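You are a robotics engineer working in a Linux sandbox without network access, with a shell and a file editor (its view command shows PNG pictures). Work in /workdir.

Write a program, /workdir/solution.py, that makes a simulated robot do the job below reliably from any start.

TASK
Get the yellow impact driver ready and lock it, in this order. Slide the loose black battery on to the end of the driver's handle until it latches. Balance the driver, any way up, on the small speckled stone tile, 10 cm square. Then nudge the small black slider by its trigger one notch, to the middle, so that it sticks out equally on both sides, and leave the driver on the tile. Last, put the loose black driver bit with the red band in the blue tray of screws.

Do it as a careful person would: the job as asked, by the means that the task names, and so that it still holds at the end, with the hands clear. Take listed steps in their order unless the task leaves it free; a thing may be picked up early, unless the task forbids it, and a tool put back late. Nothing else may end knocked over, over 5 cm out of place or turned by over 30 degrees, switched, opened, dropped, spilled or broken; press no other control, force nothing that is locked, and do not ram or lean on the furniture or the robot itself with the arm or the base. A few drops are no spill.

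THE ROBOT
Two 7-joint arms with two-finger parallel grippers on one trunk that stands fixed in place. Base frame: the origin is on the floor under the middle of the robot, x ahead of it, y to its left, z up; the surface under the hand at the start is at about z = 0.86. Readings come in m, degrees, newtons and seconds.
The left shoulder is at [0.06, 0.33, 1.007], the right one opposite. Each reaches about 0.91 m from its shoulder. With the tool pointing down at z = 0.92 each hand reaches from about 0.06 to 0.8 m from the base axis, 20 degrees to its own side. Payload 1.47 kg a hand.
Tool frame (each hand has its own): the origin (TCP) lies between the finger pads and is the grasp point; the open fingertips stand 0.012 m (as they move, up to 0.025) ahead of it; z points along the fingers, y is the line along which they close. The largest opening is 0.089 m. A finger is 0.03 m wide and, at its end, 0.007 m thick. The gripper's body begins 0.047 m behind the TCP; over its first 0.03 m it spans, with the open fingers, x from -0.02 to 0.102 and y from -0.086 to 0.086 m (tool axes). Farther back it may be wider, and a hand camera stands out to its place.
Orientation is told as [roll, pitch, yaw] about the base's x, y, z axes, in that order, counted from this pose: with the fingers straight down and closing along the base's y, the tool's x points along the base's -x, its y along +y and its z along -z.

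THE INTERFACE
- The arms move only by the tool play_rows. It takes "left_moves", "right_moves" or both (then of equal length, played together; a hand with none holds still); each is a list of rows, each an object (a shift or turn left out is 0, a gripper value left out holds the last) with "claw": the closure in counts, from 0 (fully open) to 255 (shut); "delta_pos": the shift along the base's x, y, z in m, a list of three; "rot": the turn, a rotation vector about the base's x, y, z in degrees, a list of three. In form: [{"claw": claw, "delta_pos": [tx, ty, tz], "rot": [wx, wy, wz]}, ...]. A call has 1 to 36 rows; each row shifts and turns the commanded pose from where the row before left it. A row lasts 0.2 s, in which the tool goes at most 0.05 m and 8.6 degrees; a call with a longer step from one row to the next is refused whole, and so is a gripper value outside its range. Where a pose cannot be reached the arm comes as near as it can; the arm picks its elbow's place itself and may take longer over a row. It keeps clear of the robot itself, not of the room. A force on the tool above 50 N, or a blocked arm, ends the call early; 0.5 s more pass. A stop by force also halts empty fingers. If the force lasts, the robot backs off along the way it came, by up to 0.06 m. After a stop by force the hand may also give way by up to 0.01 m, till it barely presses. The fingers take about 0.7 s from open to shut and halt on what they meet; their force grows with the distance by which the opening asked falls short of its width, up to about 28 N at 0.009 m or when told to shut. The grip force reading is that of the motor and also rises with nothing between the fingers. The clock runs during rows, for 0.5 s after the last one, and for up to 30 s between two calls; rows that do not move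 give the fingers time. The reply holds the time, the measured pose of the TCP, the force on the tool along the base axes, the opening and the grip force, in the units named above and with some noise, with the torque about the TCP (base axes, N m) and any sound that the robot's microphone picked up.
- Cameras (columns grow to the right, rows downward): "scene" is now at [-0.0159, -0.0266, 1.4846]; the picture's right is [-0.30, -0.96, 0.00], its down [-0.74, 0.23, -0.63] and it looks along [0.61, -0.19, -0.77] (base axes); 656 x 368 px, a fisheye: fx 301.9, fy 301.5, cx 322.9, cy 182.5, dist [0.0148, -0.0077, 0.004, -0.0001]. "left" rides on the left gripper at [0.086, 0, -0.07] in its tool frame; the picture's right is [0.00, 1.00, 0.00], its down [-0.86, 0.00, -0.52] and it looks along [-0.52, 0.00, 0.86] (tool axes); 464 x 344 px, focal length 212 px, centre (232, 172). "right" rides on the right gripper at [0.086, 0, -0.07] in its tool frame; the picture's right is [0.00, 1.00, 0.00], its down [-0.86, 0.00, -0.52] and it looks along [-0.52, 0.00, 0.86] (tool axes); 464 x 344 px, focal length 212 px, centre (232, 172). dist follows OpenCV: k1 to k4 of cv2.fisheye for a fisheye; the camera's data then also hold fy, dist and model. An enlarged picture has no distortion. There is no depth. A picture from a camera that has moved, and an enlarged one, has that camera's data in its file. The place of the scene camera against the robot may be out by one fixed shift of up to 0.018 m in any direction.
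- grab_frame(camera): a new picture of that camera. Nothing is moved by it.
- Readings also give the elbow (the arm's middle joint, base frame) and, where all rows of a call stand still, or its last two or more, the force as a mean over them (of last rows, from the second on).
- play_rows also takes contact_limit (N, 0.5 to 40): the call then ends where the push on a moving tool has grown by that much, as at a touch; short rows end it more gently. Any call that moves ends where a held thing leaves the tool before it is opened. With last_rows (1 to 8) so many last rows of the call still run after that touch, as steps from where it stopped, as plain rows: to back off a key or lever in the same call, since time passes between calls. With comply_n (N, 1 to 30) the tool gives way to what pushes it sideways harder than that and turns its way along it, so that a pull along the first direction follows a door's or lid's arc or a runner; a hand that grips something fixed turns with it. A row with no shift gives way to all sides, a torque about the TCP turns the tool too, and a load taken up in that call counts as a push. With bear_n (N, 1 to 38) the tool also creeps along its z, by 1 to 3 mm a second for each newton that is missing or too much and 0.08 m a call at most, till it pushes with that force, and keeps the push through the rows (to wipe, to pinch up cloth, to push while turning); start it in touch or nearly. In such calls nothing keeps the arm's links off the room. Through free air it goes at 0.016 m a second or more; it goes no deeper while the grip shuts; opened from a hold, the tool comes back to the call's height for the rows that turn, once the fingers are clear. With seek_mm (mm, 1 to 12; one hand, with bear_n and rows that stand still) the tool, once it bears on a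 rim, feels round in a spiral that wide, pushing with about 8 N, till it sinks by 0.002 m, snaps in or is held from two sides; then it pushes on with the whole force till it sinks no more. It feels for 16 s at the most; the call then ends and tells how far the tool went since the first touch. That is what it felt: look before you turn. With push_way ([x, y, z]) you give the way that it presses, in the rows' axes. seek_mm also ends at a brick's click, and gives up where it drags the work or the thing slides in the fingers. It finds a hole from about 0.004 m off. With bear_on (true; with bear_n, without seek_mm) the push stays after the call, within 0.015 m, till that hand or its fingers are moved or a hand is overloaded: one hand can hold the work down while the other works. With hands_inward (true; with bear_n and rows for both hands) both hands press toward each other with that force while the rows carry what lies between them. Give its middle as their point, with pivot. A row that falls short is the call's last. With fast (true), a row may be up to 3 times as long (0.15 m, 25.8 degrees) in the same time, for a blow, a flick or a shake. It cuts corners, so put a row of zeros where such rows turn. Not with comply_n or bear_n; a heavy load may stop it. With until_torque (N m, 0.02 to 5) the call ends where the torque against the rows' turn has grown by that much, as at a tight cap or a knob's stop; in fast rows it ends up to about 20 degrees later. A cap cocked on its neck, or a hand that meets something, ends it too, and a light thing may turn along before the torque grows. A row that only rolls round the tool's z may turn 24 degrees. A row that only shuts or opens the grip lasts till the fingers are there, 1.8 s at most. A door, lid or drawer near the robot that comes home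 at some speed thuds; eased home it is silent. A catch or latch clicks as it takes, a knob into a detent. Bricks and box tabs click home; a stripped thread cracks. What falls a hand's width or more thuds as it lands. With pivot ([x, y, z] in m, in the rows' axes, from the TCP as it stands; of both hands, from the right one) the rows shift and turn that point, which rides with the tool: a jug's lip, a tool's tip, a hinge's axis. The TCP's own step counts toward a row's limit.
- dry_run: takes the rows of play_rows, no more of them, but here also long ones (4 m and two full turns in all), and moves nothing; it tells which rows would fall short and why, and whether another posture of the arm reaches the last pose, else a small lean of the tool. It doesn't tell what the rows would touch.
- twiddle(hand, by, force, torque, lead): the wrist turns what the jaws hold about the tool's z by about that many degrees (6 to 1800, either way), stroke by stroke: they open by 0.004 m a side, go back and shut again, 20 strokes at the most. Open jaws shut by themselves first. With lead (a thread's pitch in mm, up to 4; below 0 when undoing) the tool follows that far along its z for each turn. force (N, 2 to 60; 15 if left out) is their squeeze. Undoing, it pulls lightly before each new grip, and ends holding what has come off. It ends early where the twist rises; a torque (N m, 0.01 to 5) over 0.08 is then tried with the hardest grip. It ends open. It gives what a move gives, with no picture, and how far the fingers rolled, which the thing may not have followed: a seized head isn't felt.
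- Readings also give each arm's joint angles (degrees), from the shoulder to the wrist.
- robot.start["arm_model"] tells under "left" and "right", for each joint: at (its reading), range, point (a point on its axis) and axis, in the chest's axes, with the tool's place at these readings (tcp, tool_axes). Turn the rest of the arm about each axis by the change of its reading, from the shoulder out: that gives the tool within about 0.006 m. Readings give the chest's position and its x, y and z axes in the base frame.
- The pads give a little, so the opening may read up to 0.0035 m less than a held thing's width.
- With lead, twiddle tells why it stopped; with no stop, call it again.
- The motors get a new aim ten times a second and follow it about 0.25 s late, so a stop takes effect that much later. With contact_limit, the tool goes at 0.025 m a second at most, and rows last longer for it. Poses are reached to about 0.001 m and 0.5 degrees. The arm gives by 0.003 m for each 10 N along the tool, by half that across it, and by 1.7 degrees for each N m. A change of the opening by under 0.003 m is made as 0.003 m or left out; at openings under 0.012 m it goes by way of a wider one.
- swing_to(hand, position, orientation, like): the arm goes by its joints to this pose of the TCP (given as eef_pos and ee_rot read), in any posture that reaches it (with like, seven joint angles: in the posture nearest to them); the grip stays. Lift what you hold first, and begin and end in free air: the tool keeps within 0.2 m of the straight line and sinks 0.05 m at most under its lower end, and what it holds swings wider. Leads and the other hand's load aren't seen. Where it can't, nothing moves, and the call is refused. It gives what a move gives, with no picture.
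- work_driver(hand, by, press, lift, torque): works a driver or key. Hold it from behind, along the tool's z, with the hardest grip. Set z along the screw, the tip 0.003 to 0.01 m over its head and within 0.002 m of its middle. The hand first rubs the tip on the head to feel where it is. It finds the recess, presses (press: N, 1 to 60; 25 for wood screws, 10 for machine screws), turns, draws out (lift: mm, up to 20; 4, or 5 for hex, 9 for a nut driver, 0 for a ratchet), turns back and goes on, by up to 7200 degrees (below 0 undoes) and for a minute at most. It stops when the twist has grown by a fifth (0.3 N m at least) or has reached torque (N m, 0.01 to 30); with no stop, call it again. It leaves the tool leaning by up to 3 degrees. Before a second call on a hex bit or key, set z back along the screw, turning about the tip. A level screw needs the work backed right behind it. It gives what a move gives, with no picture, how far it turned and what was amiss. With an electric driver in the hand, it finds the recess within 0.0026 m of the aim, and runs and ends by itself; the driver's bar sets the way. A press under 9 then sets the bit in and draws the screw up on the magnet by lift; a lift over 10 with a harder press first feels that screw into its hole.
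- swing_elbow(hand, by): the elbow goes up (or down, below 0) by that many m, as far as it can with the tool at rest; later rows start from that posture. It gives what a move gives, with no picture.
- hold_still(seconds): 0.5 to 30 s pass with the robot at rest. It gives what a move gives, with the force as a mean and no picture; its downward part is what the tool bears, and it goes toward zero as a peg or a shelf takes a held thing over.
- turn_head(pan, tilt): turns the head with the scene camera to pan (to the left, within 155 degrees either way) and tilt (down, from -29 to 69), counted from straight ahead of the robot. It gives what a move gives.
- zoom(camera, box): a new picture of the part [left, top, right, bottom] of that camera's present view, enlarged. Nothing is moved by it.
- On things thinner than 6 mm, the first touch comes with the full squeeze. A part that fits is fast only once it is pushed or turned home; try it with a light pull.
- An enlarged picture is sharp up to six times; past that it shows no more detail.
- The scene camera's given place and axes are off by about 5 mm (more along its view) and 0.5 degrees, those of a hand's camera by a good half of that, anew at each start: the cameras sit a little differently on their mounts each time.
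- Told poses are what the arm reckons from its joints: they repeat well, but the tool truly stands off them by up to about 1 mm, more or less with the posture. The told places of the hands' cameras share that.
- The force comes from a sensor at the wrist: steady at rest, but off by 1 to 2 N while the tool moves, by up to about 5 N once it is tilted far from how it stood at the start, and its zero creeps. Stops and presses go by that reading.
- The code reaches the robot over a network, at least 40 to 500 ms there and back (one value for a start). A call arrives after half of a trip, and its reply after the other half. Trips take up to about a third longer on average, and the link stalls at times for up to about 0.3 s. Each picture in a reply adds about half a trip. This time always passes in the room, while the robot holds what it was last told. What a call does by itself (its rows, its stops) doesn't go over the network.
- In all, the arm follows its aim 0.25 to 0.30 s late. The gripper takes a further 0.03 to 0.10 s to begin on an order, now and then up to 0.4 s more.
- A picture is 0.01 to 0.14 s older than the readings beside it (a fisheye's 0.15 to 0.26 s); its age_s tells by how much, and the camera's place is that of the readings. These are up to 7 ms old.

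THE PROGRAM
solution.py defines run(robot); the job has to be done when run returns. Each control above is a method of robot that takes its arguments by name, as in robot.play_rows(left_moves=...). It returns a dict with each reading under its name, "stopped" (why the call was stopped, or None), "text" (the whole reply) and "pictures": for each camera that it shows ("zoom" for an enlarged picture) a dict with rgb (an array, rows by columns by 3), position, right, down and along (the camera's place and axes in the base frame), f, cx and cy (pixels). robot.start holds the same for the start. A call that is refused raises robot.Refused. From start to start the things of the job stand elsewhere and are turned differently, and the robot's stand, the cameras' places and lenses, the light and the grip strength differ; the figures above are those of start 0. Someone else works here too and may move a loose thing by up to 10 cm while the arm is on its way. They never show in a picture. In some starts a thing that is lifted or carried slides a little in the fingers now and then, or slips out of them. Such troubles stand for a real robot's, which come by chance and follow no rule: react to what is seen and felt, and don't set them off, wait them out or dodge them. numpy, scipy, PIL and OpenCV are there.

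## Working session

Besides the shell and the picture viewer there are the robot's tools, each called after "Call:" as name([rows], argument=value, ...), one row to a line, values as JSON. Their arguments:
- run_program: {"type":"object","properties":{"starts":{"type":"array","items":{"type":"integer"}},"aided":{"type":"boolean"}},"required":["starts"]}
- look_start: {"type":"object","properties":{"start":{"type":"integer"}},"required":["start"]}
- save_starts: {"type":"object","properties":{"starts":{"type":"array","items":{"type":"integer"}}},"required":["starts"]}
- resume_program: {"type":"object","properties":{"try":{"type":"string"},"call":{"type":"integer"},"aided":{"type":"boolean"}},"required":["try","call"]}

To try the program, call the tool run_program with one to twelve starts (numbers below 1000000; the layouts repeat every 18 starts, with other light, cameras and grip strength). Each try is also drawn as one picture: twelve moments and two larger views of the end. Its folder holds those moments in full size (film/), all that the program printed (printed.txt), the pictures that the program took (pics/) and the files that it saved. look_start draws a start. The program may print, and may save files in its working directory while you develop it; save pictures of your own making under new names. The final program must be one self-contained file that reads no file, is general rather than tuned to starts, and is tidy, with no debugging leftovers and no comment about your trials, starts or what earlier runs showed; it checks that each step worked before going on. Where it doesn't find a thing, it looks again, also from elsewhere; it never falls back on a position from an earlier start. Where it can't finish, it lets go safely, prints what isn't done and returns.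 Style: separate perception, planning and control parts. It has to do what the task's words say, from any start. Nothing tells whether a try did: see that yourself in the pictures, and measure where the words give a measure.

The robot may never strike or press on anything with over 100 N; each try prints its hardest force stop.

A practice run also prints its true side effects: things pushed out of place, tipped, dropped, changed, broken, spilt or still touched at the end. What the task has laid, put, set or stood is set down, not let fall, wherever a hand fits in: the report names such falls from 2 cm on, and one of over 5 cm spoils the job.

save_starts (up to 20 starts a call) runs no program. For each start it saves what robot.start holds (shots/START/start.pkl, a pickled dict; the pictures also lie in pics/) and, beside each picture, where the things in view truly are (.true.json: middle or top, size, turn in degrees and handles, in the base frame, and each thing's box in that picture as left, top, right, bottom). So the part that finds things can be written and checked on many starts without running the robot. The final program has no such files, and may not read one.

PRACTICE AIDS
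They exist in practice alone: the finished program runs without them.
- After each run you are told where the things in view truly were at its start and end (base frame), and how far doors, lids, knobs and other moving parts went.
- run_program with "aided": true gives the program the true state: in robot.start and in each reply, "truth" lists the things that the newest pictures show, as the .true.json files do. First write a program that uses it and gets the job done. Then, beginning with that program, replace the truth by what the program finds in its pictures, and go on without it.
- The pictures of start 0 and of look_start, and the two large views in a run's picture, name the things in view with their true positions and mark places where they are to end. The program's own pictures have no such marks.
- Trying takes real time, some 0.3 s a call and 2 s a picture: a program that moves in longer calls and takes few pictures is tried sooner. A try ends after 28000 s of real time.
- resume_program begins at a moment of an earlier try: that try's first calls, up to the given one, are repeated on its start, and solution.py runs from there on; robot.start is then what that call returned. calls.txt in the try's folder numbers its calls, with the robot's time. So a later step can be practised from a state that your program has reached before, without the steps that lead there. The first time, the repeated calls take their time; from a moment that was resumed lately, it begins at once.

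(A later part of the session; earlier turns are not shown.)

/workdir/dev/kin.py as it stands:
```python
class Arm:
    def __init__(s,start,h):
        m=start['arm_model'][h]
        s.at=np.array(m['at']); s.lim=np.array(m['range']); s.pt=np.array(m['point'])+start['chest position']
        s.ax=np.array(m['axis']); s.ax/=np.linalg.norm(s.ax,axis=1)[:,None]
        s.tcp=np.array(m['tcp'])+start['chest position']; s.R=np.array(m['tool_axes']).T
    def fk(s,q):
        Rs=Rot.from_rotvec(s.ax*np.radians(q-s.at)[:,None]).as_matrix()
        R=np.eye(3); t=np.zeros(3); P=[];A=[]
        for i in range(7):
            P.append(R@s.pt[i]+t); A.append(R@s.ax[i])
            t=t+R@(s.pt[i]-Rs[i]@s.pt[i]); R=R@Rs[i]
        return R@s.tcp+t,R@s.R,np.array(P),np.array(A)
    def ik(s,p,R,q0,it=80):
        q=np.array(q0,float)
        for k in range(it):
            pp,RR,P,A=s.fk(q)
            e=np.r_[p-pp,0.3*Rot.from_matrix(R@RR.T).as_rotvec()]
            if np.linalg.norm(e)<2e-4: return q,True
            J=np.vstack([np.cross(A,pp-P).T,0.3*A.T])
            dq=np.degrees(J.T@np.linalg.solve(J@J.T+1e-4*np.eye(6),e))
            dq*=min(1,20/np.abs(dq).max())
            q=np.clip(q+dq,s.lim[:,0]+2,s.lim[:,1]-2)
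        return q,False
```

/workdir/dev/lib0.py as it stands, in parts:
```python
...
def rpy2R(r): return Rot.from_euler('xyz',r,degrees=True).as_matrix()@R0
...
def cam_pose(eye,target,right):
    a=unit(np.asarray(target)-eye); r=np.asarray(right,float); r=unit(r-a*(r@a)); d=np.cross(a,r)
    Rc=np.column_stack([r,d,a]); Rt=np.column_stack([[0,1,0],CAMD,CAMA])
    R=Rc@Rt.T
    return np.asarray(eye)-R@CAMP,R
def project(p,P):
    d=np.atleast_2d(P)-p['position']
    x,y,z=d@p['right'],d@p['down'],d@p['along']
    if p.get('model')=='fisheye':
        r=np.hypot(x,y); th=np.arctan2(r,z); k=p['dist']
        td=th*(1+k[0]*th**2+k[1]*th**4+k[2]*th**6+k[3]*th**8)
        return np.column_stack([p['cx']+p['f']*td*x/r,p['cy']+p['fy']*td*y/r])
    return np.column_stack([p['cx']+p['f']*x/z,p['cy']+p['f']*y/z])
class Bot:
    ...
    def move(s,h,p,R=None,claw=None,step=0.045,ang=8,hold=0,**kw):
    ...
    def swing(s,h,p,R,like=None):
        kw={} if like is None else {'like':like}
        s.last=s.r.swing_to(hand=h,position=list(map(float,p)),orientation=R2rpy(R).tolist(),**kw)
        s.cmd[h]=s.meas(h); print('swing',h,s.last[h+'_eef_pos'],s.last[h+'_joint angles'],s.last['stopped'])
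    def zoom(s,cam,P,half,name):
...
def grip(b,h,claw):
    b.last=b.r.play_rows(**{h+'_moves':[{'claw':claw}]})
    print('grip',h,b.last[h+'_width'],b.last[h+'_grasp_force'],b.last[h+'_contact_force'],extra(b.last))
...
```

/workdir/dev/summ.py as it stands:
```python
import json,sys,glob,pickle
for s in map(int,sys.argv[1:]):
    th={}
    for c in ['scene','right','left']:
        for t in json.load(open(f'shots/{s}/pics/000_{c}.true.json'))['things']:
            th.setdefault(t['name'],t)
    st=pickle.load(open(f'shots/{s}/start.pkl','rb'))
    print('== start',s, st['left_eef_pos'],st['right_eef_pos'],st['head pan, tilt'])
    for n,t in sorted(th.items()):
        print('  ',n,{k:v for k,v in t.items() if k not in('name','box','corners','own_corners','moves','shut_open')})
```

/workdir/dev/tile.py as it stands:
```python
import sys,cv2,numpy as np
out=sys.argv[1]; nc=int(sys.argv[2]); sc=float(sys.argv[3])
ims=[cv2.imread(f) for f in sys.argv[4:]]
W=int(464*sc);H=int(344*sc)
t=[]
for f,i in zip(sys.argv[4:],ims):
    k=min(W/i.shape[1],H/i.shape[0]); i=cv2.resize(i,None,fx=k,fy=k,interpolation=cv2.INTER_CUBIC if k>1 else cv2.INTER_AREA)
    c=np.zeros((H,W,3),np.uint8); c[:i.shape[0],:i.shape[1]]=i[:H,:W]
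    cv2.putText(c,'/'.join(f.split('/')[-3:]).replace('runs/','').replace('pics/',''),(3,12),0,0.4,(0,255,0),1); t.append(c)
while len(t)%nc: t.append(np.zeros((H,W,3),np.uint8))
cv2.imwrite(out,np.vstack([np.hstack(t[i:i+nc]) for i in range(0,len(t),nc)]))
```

View /workdir/dev/t.png

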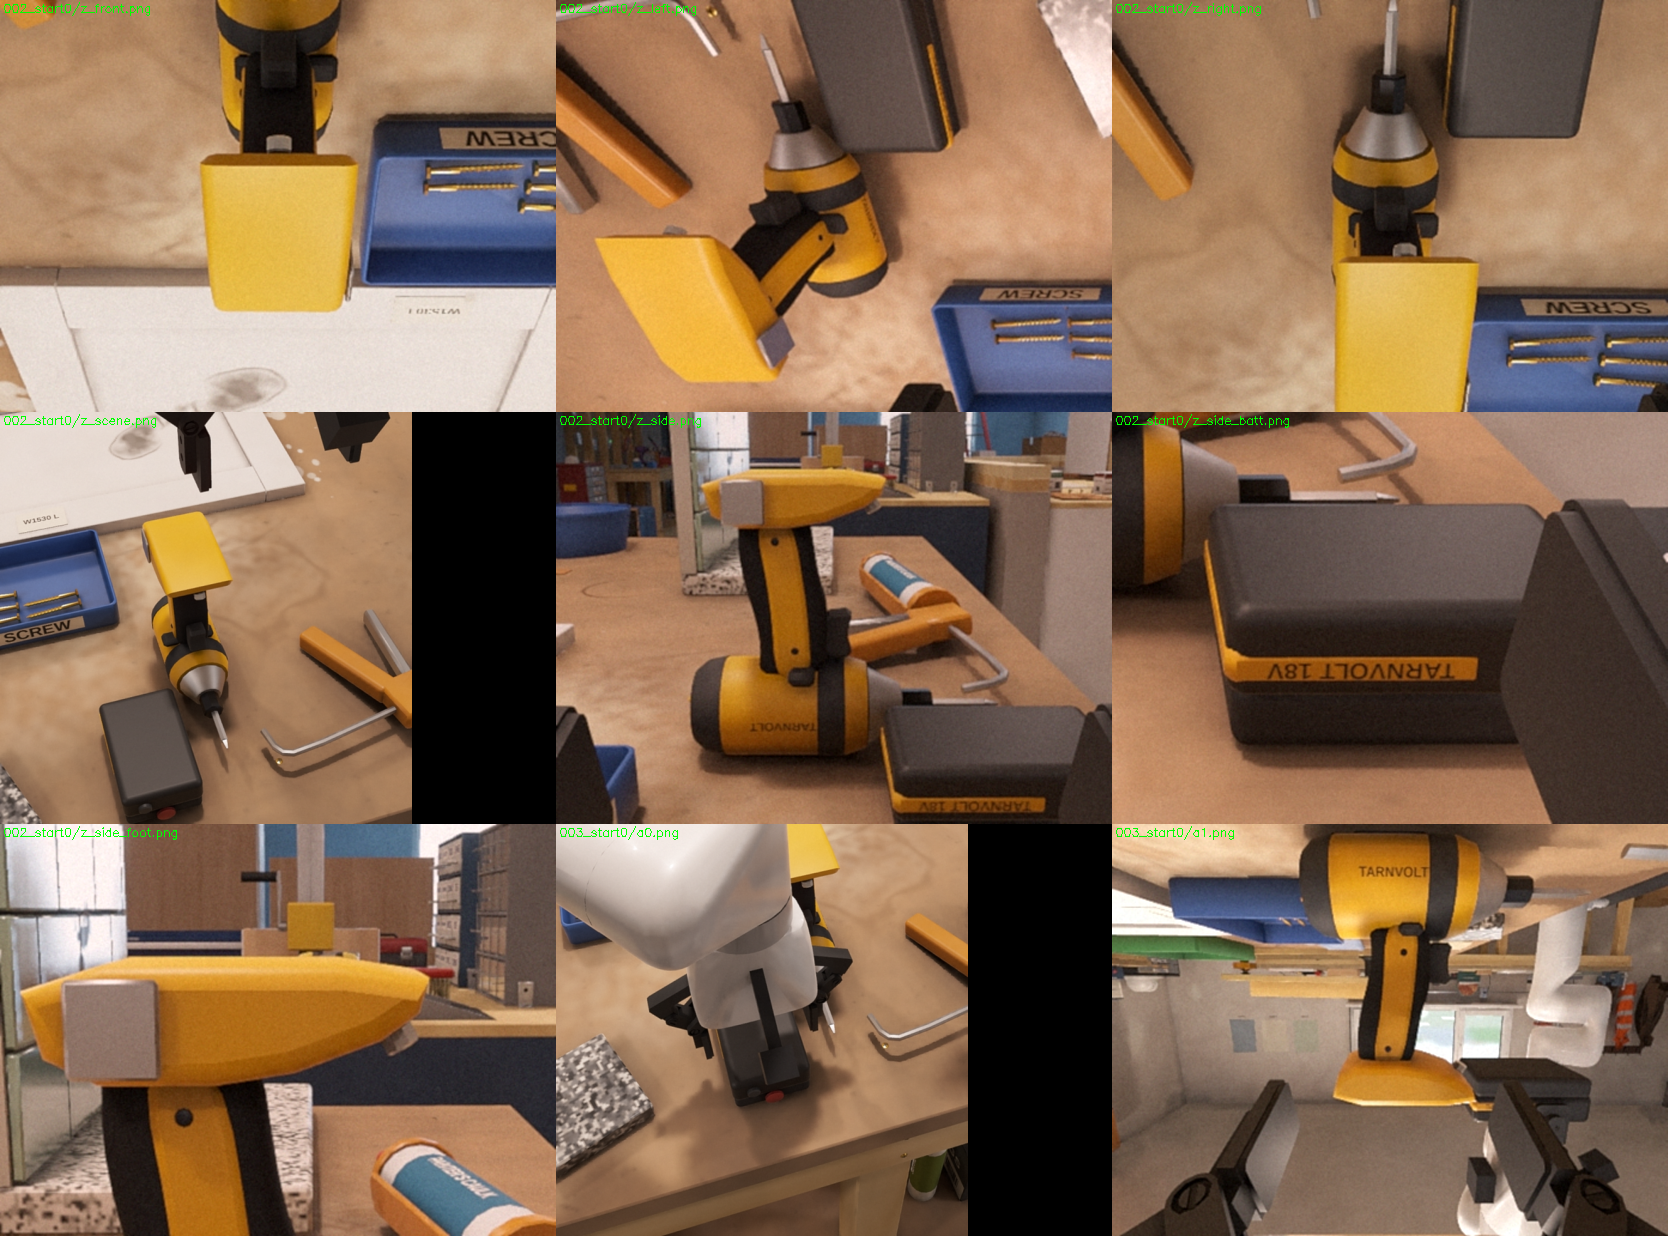

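View /workdir/dev/t2.png

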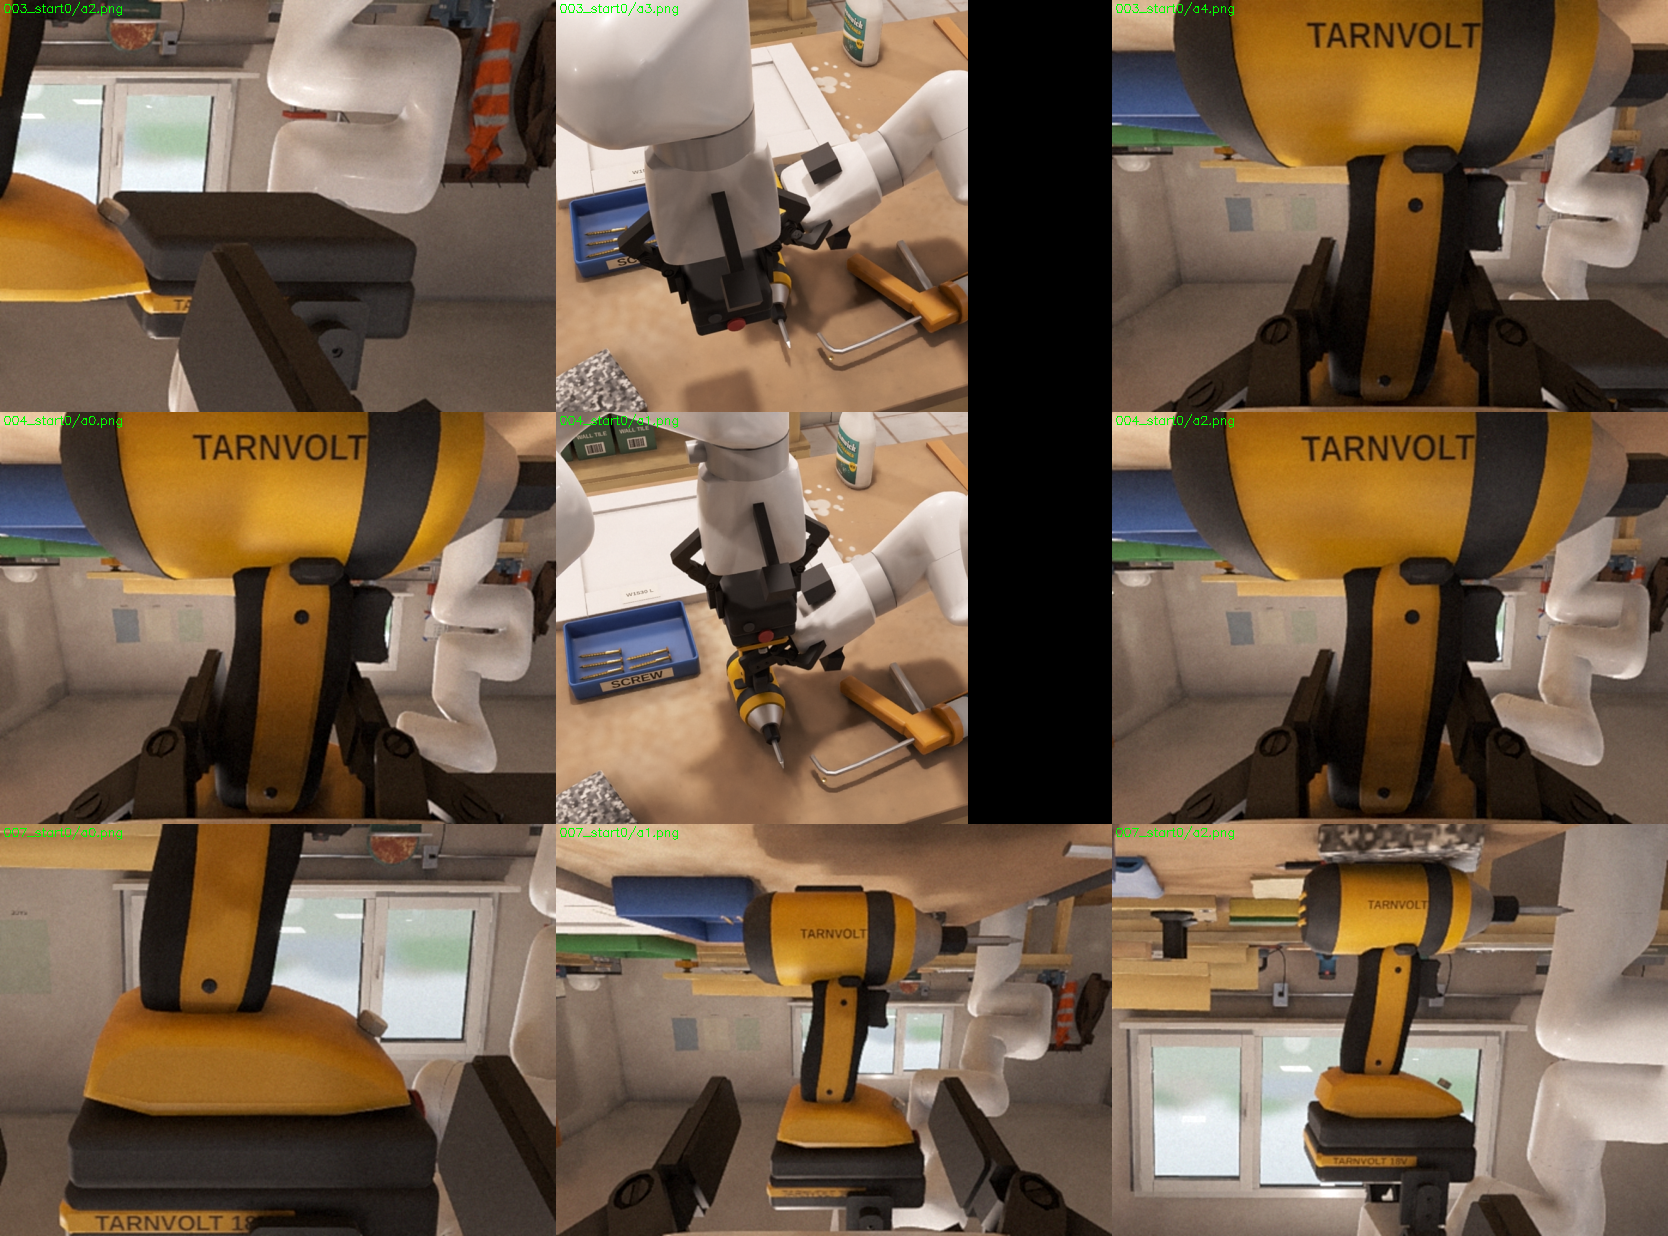

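```bash
cd /workdir; python dev/summ.py $(seq 0 17) | grep -E "^==|caulking gun \{" | sed -E "s/'size.*'yaw'/'yaw'/; s/, 'tilt.*//; s/(start [0-9]+).*/\1/" | paste - - ; grep -E "===|snap|rel" runs/00[5689]_start0/printed.txt | cut -c1-170 | sed 's/runs\///; s/_start0\/printed.txt//' | grep -E "===|snap" | cut -c1-60 | head -40
cat dev/lib0.py dev/kin.py > solution.py; cat >> solution.py <<'EOF'
def shot(b,cam,name,P=None,half=None):
    r=b.r.grab_frame(camera=cam); p=r['pictures'][cam]; z=None
    if P is not None:
        u,v=project(p,P)[0]; H,W=p['rgb'].shape[:2]; hh=half*H/W
        u=np.clip(u,half,W-half); v=np.clip(v,hh,H-hh)
        z=b.r.zoom(camera=cam,box=[int(u-half),int(v-hh),int(u+half),int(v+hh)])['pictures']['zoom']
    pickle.dump(dict(p=p,z=z,r={k:v for k,v in r.items() if k!='pictures'}),open(name+'.pkl','wb'))
def run(robot):
    b=Bot(robot)
    P=np.array([0.36,0.2,1.02])
    b.move('left',P,rpy2R([0,0,0]))
    p,R=cam_pose([0.36,-0.25,1.15],[0.36,0.2,1.13],[1,0,0])
    try:
        b.swing('right',p,R)
    except Exception as e:
        print(e); p,R=cam_pose([0.36,-0.25,1.15],[0.36,0.2,1.13],[-1,0,0]); b.swing('right',p,R)
    T=P+[0,0,0.1]
    shot(b,'right','h_side_open',T,110)
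    b.move('left',P,rpy2R([0,0,90]))
    shot(b,'right','h_front_open',T,110)
    for c in (45,110,190,255):
        grip(b,'left',c); shot(b,'right','h_front_%d'%c,T,110); shot(b,'left','self_%d'%c)
    b.move('left',P,rpy2R([0,0,0]))
    shot(b,'right','h_side_shut',T,110)
    for c in (240,225,200,160,120,80,40,20,0):
        grip(b,'left',c)
EOF
```

```text
== start 0	   caulking gun {'centre': [0.413, -0.412, 0.881], 'yaw': 10.0
== start 1	   caulking gun {'centre': [0.363, -0.363, 0.881], 'yaw': 10.0
== start 2	== start 3
== start 4	   caulking gun {'centre': [0.363, -0.362, 0.881], 'yaw': 10.0
== start 5	   caulking gun {'centre': [0.363, -0.363, 0.881], 'yaw': 10.0
== start 6	   caulking gun {'centre': [0.363, -0.363, 0.881], 'yaw': 10.0
== start 7	   caulking gun {'centre': [0.363, -0.362, 0.881], 'yaw': 10.0
== start 8	   caulking gun {'centre': [0.413, -0.363, 0.881], 'yaw': 10.0
== start 9	   caulking gun {'centre': [0.413, -0.363, 0.881], 'yaw': 10.0
== start 10	   caulking gun {'centre': [0.413, -0.313, 0.881], 'yaw': 10.0
== start 11	   caulking gun {'centre': [0.363, -0.413, 0.881], 'yaw': 10.0
== start 12	   caulking gun {'centre': [0.413, -0.413, 0.881], 'yaw': 10.0
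== start 13	   caulking gun {'centre': [0.363, -0.363, 0.881], 'yaw': 10.0
== start 14	   caulking gun {'centre': [0.363, -0.363, 0.881], 'yaw': 10.0
== start 15	   caulking gun {'centre': [0.413, -0.412, 0.881], 'yaw': 10.0
== start 16	   caulking gun {'centre': [0.363, -0.413, 0.881], 'yaw': 10.0
== start 17	   caulking gun {'centre': [0.363, -0.363, 0.881], 'yaw': 10.0
006:l [0.4536, -0.1501, 1.0769] [-0.1, 0.0, -0.2] FL [-2.3, 
009:=== attempt 0.009 0 -0.045 1 0 0
009:=== attempt 0.007 0 -0.045 1 0 0
009:=== attempt 0.005 0 -0.045 1 0 0
009:=== attempt 0.004 0 -0.045 1 0 0
009:=== attempt 0.003 0 -0.045 1 0 0
009:=== attempt 0.002 0 -0.045 1 0 0
009:l [0.4711, -0.1484, 1.0727] [0.0, -20.0, -0.8] FL [-1.4,
```

Call:
run_program(starts=[0], aided=true)

```text
start 0: the program ran to its end; ended at 30 s after 36 calls; force stops 0; side effects: none; picture: runs/013_start0/film.png
truly, at the start (base frame, m): yellow impact driver middle [0.44, -0.15, 0.948], turned 180.0 degrees; black countertop sample middle [0.356, 0.093, 0.87], turned 111.0 degrees; yellow impact driver direction slider middle [0.469, -0.146, 0.918], slid to 0.004 (shut -0.004, open 0.004); driver bit middle [0.388, 0.194, 0.864], turned 13.0 degrees; screw tray middle [0.62, 0.0, 0.877], turned -90.0 degrees; yellow impact driver trigger middle [0.448, -0.15, 0.938], slid to -0.0 (shut 0.0, open 0.008); yellow impact driver battery middle [0.365, -0.08, 0.883], turned -180.0 degrees; caulking gun trigger middle [0.425, -0.354, 0.878], turned to -0.0 degrees (shut 0.0, open 20.0); caulking gun middle [0.413, -0.412, 0.881], turned 10.0 degrees; tack cloth middle [0.368, 0.347, 0.863], its own corners [[0.44, 0.436, 0.864], [0.283, 0.419, 0.863], [0.298, 0.262, 0.863], [0.454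, 0.279, 0.864]], 100% lying open; cabinet screw middle [0.591, 0.049, 0.868], turned -88.0 degrees
truly, at the end (base frame, m): yellow impact driver middle [0.44, -0.15, 0.948], turned 180.0 degrees; black countertop sample middle [0.356, 0.093, 0.87], turned 111.0 degrees; driver bit middle [0.388, 0.194, 0.864], turned 13.0 degrees; screw tray middle [0.62, 0.0, 0.877], turned -90.0 degrees; tack cloth middle [0.368, 0.347, 0.863], its own corners [[0.44, 0.436, 0.864], [0.283, 0.419, 0.863], [0.298, 0.262, 0.863], [0.454, 0.279, 0.864]], 100% lying open; yellow impact driver trigger middle [0.448, -0.15, 0.938], slid to -0.0 (shut 0.0, open 0.008); microfiber cloth middle [0.601, 0.28, 0.866], its own corners [[0.651, 0.381, 0.863], [0.648, 0.38, 0.869], [0.645, 0.181, 0.869], [0.649, 0.181, 0.863]], 52% lying open; yellow impact driver battery middle [0.365, -0.08, 0.883], turned -180.0 degrees; grout sponge middle [0.425, 0.51, 0.876]; caulking gun trigger middle [0.425, -0.354, 0.878], turned to -0.0 degrees (shut 0.0, open 20.0); caulking gun middle [0.413, -0.412, 0.881], turned 10.0 degrees
truly, parts that move: yellow impact driver direction slider slides from -4 (shut) to 4 (open) mm: 4 at the start, 4 to 4 on the way, 4 at the end; yellow impact driver trigger slides from 0 (shut) to 8 (open) mm: -0 at the start, -0 to -0 on the way, -0 at the end; caulking gun trigger turns from 0 (shut) to 20 (open) degrees: -0 at the start, -0 to -0 on the way, -0 at the end
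move left [0.36 0.2  1.02] [0. 0. 0.] err 0.0005 0.1 F [0.2, -0.3, 0.1] M [0.05, 0.04, 0.01] w 0.0889 t 1.9 None []
it found no way there; nothing moved
swing right [0.3599, -0.1438, 1.1832] [-12.5, -34.7, 5.6, 128.8, 58.9, 94.4, 81.9] None
move left [0.36 0.2  1.02] [ 0.  0. 90.] err 0.0001 0.1 F [-0.1, -0.1, 0.0] M [0.0, -0.02, 0.0] w 0.0889 t 10.5 None []
grip left 0.0728 0.1 [0.1, -0.3, 0.0] []
grip left 0.0508 0.1 [0.0, -0.1, 0.2] []
grip left 0.0229 0.1 [0.0, -0.1, 0.0] []
grip left 0.0 22.6 [-0.1, 0.0, 0.0] []
move left [0.36 0.2  1.02] [0. 0. 0.] err 0.0007 0.1 F [0.1, -0.3, -0.2] M [0.05, 0.02, 0.0] w 0.0 t 20.5 None []
grip left 0.0059 0.1 [0.0, -0.3, -0.1] []
grip left 0.0099 0.1 [-0.1, -0.5, -0.1] []
grip left 0.0187 0.0 [-0.1, -0.3, 0.0] []
grip left 0.0328 0.0 [-0.1, 0.0, -0.1] []
grip left 0.0469 0.0 [-0.1, -0.3, -0.1] []
grip left 0.0607 0.0 [-0.2, -0.4, -0.1] []
grip left 0.0748 0.0 [-0.2, -0.2, -0.1] []
grip left 0.0821 0.0 [-0.3, -0.3, -0.1] []
grip left 0.0889 0.2 [-0.2, -0.3, -0.1] []
```

```bash
cd /workdir; cat > dev/rect.py <<'EOF'
import sys,pickle,numpy as np,cv2
exec(open('/workdir/dev/lib0.py').read())
def rect(p,o,ex,ey,xr,yr,res=0.0005,grid=0.02):
    xs=np.arange(xr[0],xr[1],res); ys=np.arange(yr[1],yr[0],-res)
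    X,Y=np.meshgrid(xs,ys); P=np.asarray(o)+X.reshape(-1,1)*ex+Y.reshape(-1,1)*ey
    uv=project(p,P).reshape(*X.shape,2).astype(np.float32)-0.5
    im=cv2.remap(p['rgb'],uv[...,0],uv[...,1],cv2.INTER_CUBIC)[...,::-1].copy()
    im=(255*(im/255.)**0.7).astype(np.uint8)
    ov=im.copy()
    for g in np.arange(np.ceil(xr[0]/grid)*grid,xr[1],grid):
        u=int(round((g-xr[0])/res)); cv2.line(ov,(u,0),(u,im.shape[0]),(0,255,0) if abs(g)>1e-6 else (0,0,255),1); cv2.putText(im,'%d'%round(g*1000),(u+1,10),0,0.35,(255,0,0),1)
    for g in np.arange(np.ceil(yr[0]/grid)*grid,yr[1],grid):
        v=int(round((yr[1]-g)/res)); cv2.line(ov,(0,v),(im.shape[1],v),(0,255,0) if abs(g)>1e-6 else (0,0,255),1); cv2.putText(im,'%d'%round(g*1000),(1,v-2),0,0.35,(255,0,0),1)
    return cv2.addWeighted(im,0.75,ov,0.25,0)
EOF
python - <<'EOF'
exec(open('/workdir/dev/rect.py').read())
ims=[]
for n in ['h_side_open','h_side_shut','h_front_open','h_front_190']:
    d=pickle.load(open(f'/workdir/runs/013_start0/{n}.pkl','rb')); r=d['r']
    ims.append(rect(d['p'],r['left_eef_pos'],np.array([1.,0,0]),np.array([0,0,1.]),(-0.13,0.13),(-0.04,0.36),res=0.0006))
cv2.imwrite('/workdir/dev/t.png',np.hstack(ims))
EOF
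python dev/tile.py dev/t2.png 4 0.9 $(ls runs/013_start0/pics/*left*.png | head -8)
```

```text
Traceback (most recent call last):
  File "<stdin>", line 5, in <module>
KeyError: 'left_eef_pos'
```

View /workdir/dev/t.png

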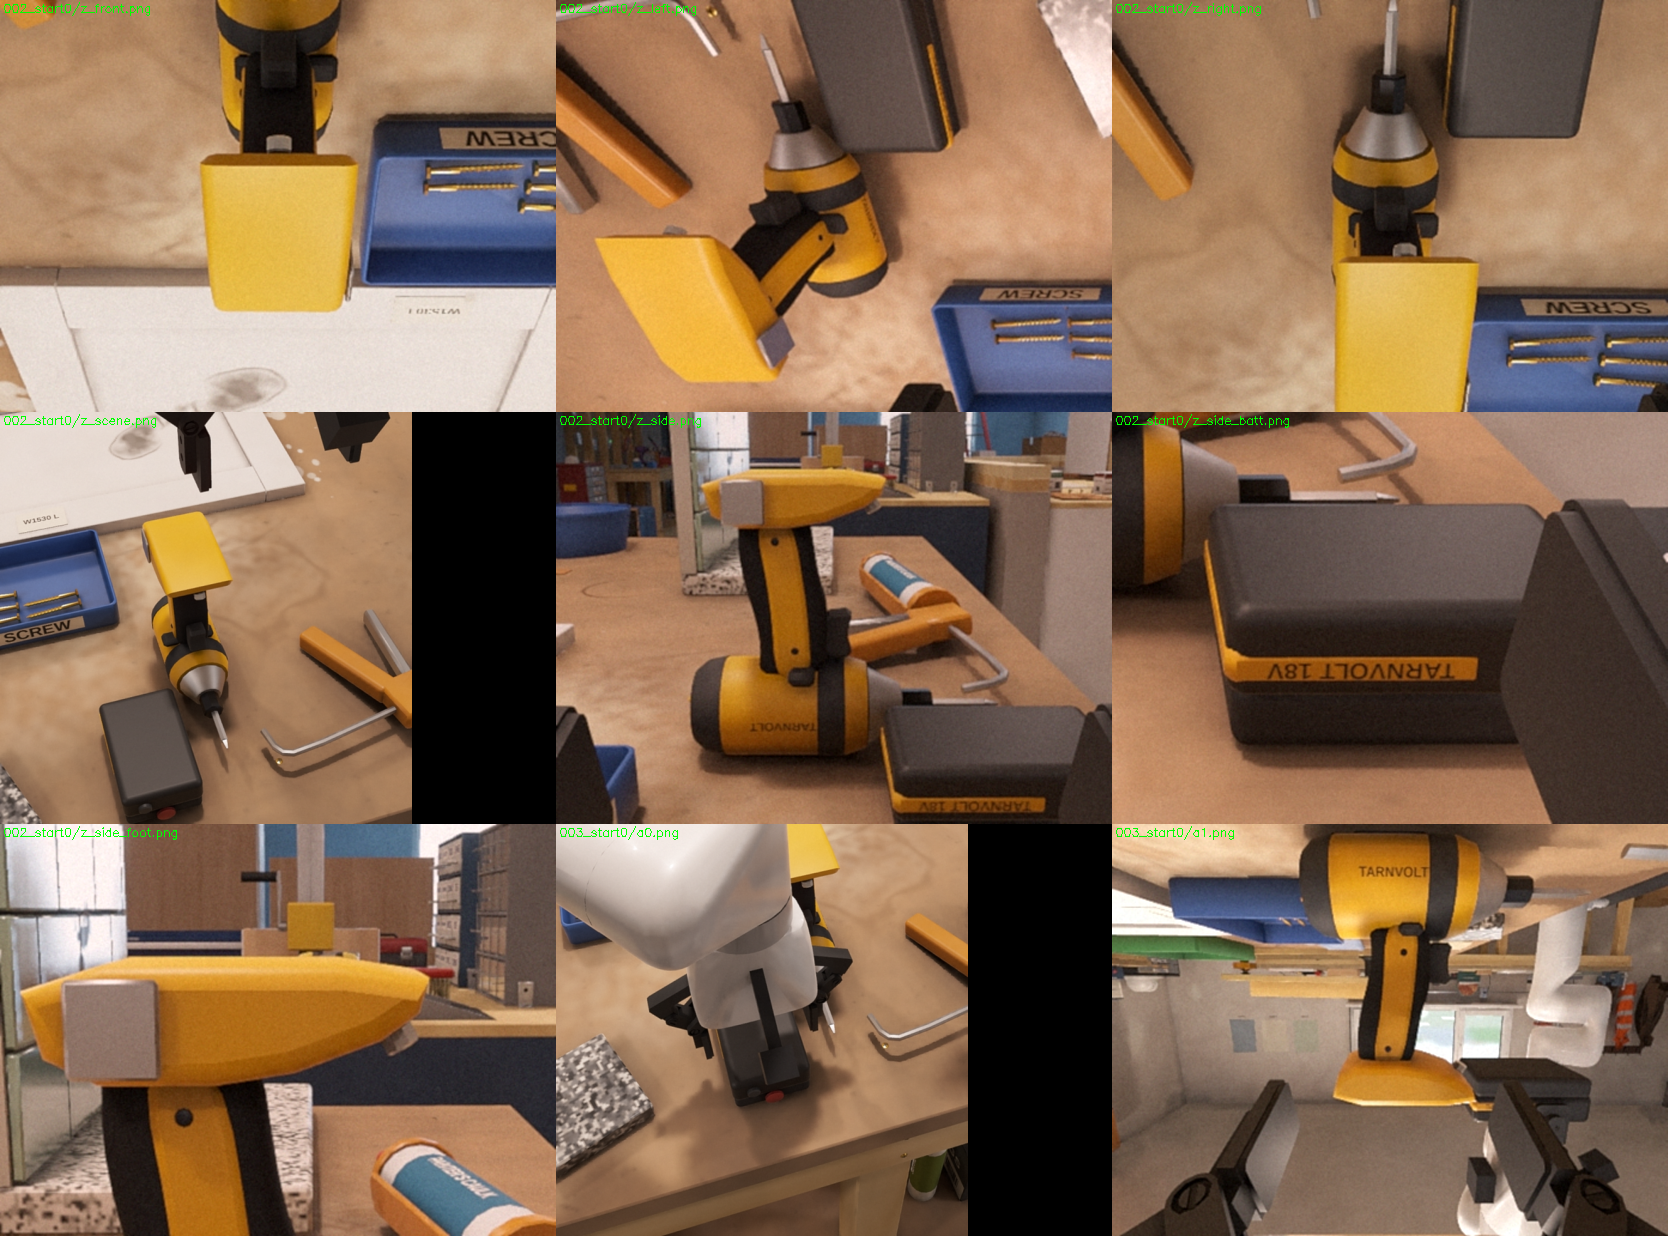

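View /workdir/dev/t2.png

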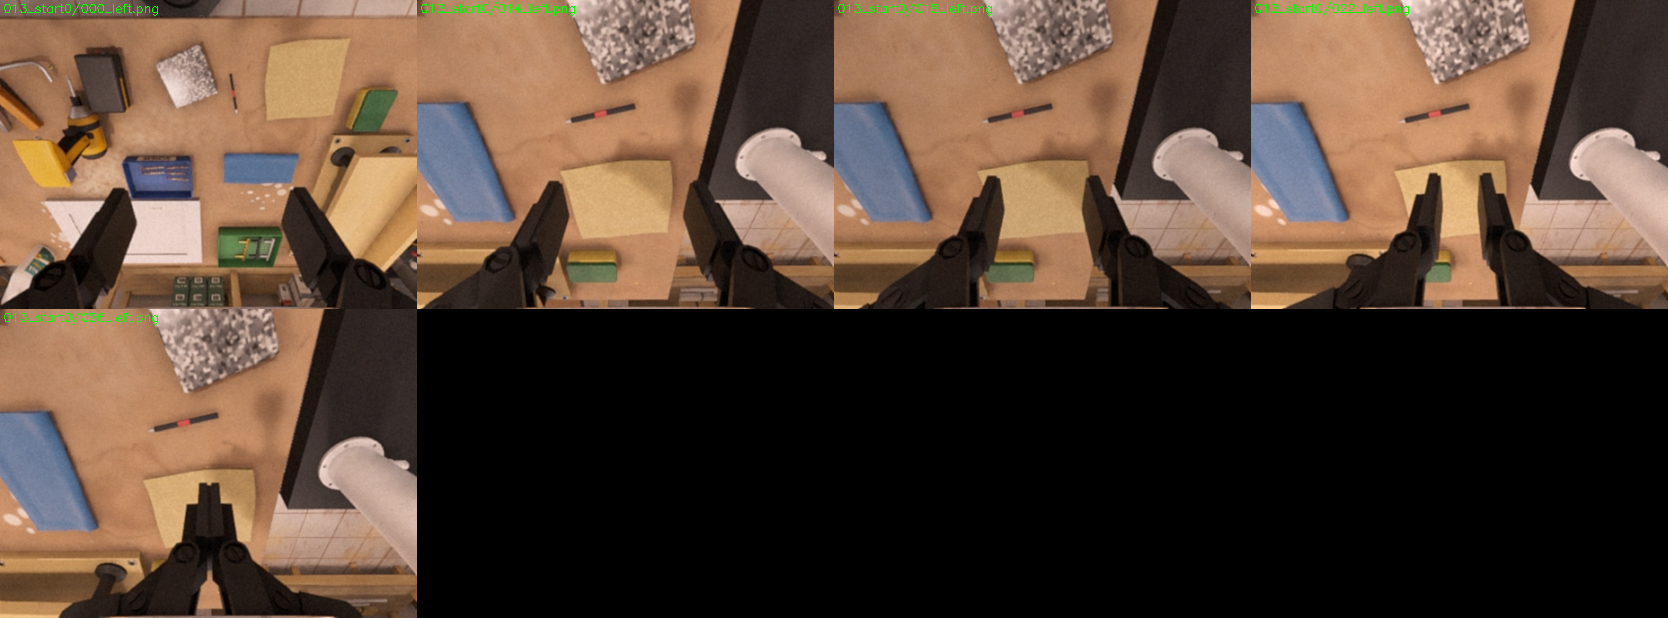

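```bash
cd /workdir; python - <<'EOF'
exec(open('/workdir/dev/rect.py').read())
ims=[]
for n in ['h_side_open','h_side_shut','h_front_open','h_front_190']:
    d=pickle.load(open(f'/workdir/runs/013_start0/{n}.pkl','rb')); r=d['r']
    ims.append(rect(d['p'],[0.36,0.2,1.02],np.array([1.,0,0]),np.array([0,0,1.]),(-0.13,0.13),(-0.04,0.36),res=0.0006))
print(r.keys())
cv2.imwrite('/workdir/dev/t.png',np.hstack(ims))
EOF
```

```text
dict_keys(['stopped', 'text', 'taken', 'truth'])
```

View /workdir/dev/t.png

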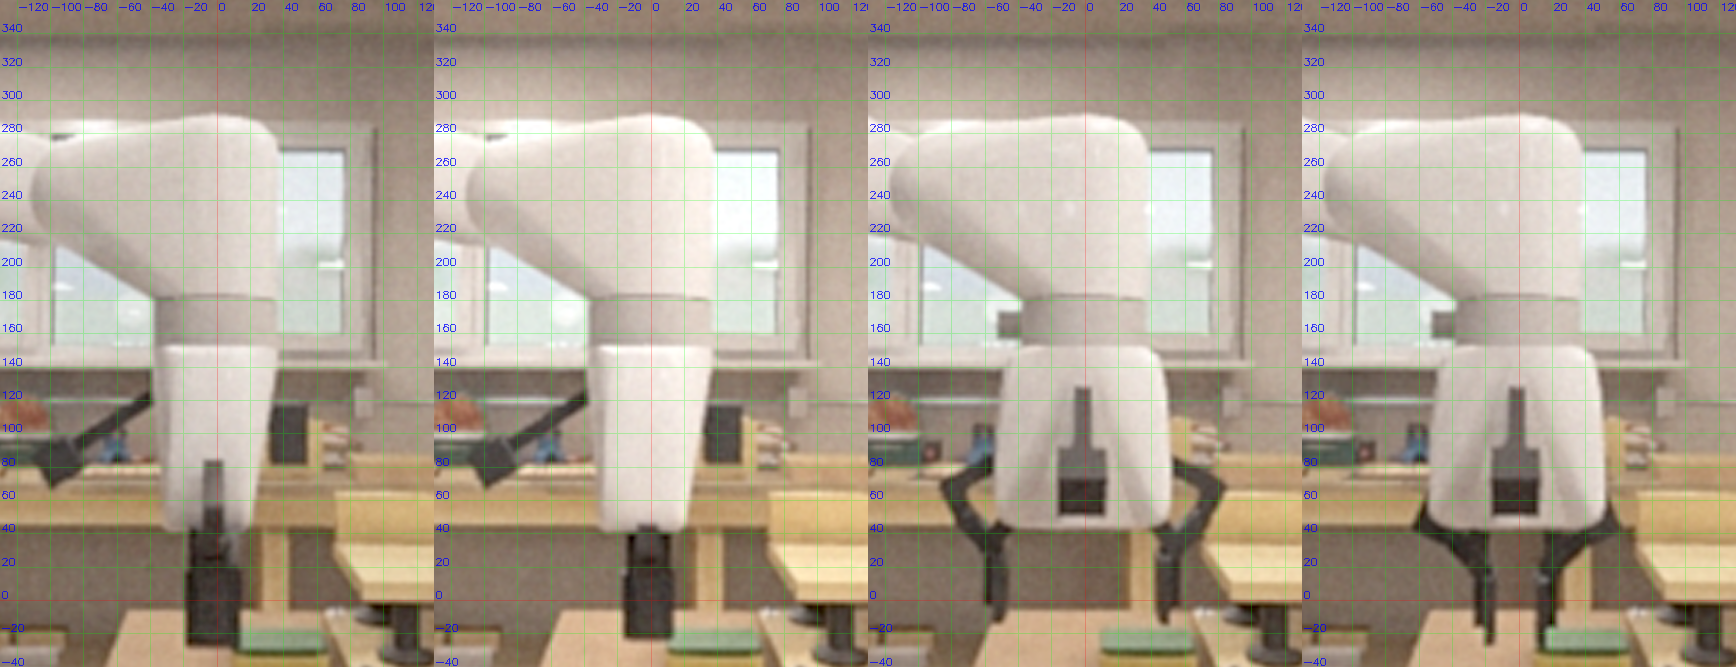

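```bash
cd /workdir; python - <<'EOF'
exec(open('/workdir/dev/rect.py').read())
L=lambda f:pickle.load(open('/workdir/runs/'+f+'.pkl','rb'))
o=[0.4695,-0.15,0.86]; ex=np.array([-1.,0,0]); ez=np.array([0,0,1.]); ey=np.array([0,-1.,0])
a=rect(L('002_start0/z_side')[1],o,ex,ez,(-0.08,0.135),(-0.01,0.2),res=0.00033,grid=0.01)
b=rect(L('003_start0/a1')[1],o,ex,ez,(-0.08,0.135),(-0.01,0.2),res=0.00033,grid=0.01)
c=rect(L('002_start0/z_front')[1],[0.4695,-0.15,1.036],ey,ex,(-0.05,0.05),(-0.07,0.14),res=0.00033,grid=0.01)
h=min(x.shape[0] for x in (a,b,c))
cv2.imwrite('/workdir/dev/t.png',np.hstack([a[:h],b[:h],c[:h]]))
for f in ['002_start0/z_side','003_start0/a1','002_start0/z_front','002_start0/z_right']: print(L(f)[1]['position'])
EOF
python dev/tile.py dev/t2.png 4 0.95 runs/010_start0/a[0-4].png runs/011_start0/a[0-4].png runs/012_start0/a[13].png
```

```text
[0.4509 0.2007 1.0501]
[ 0.4805 -0.3407  0.9517]
[ 0.1995 -0.1509  1.2502]
[ 0.2604 -0.1813  1.2873]
```

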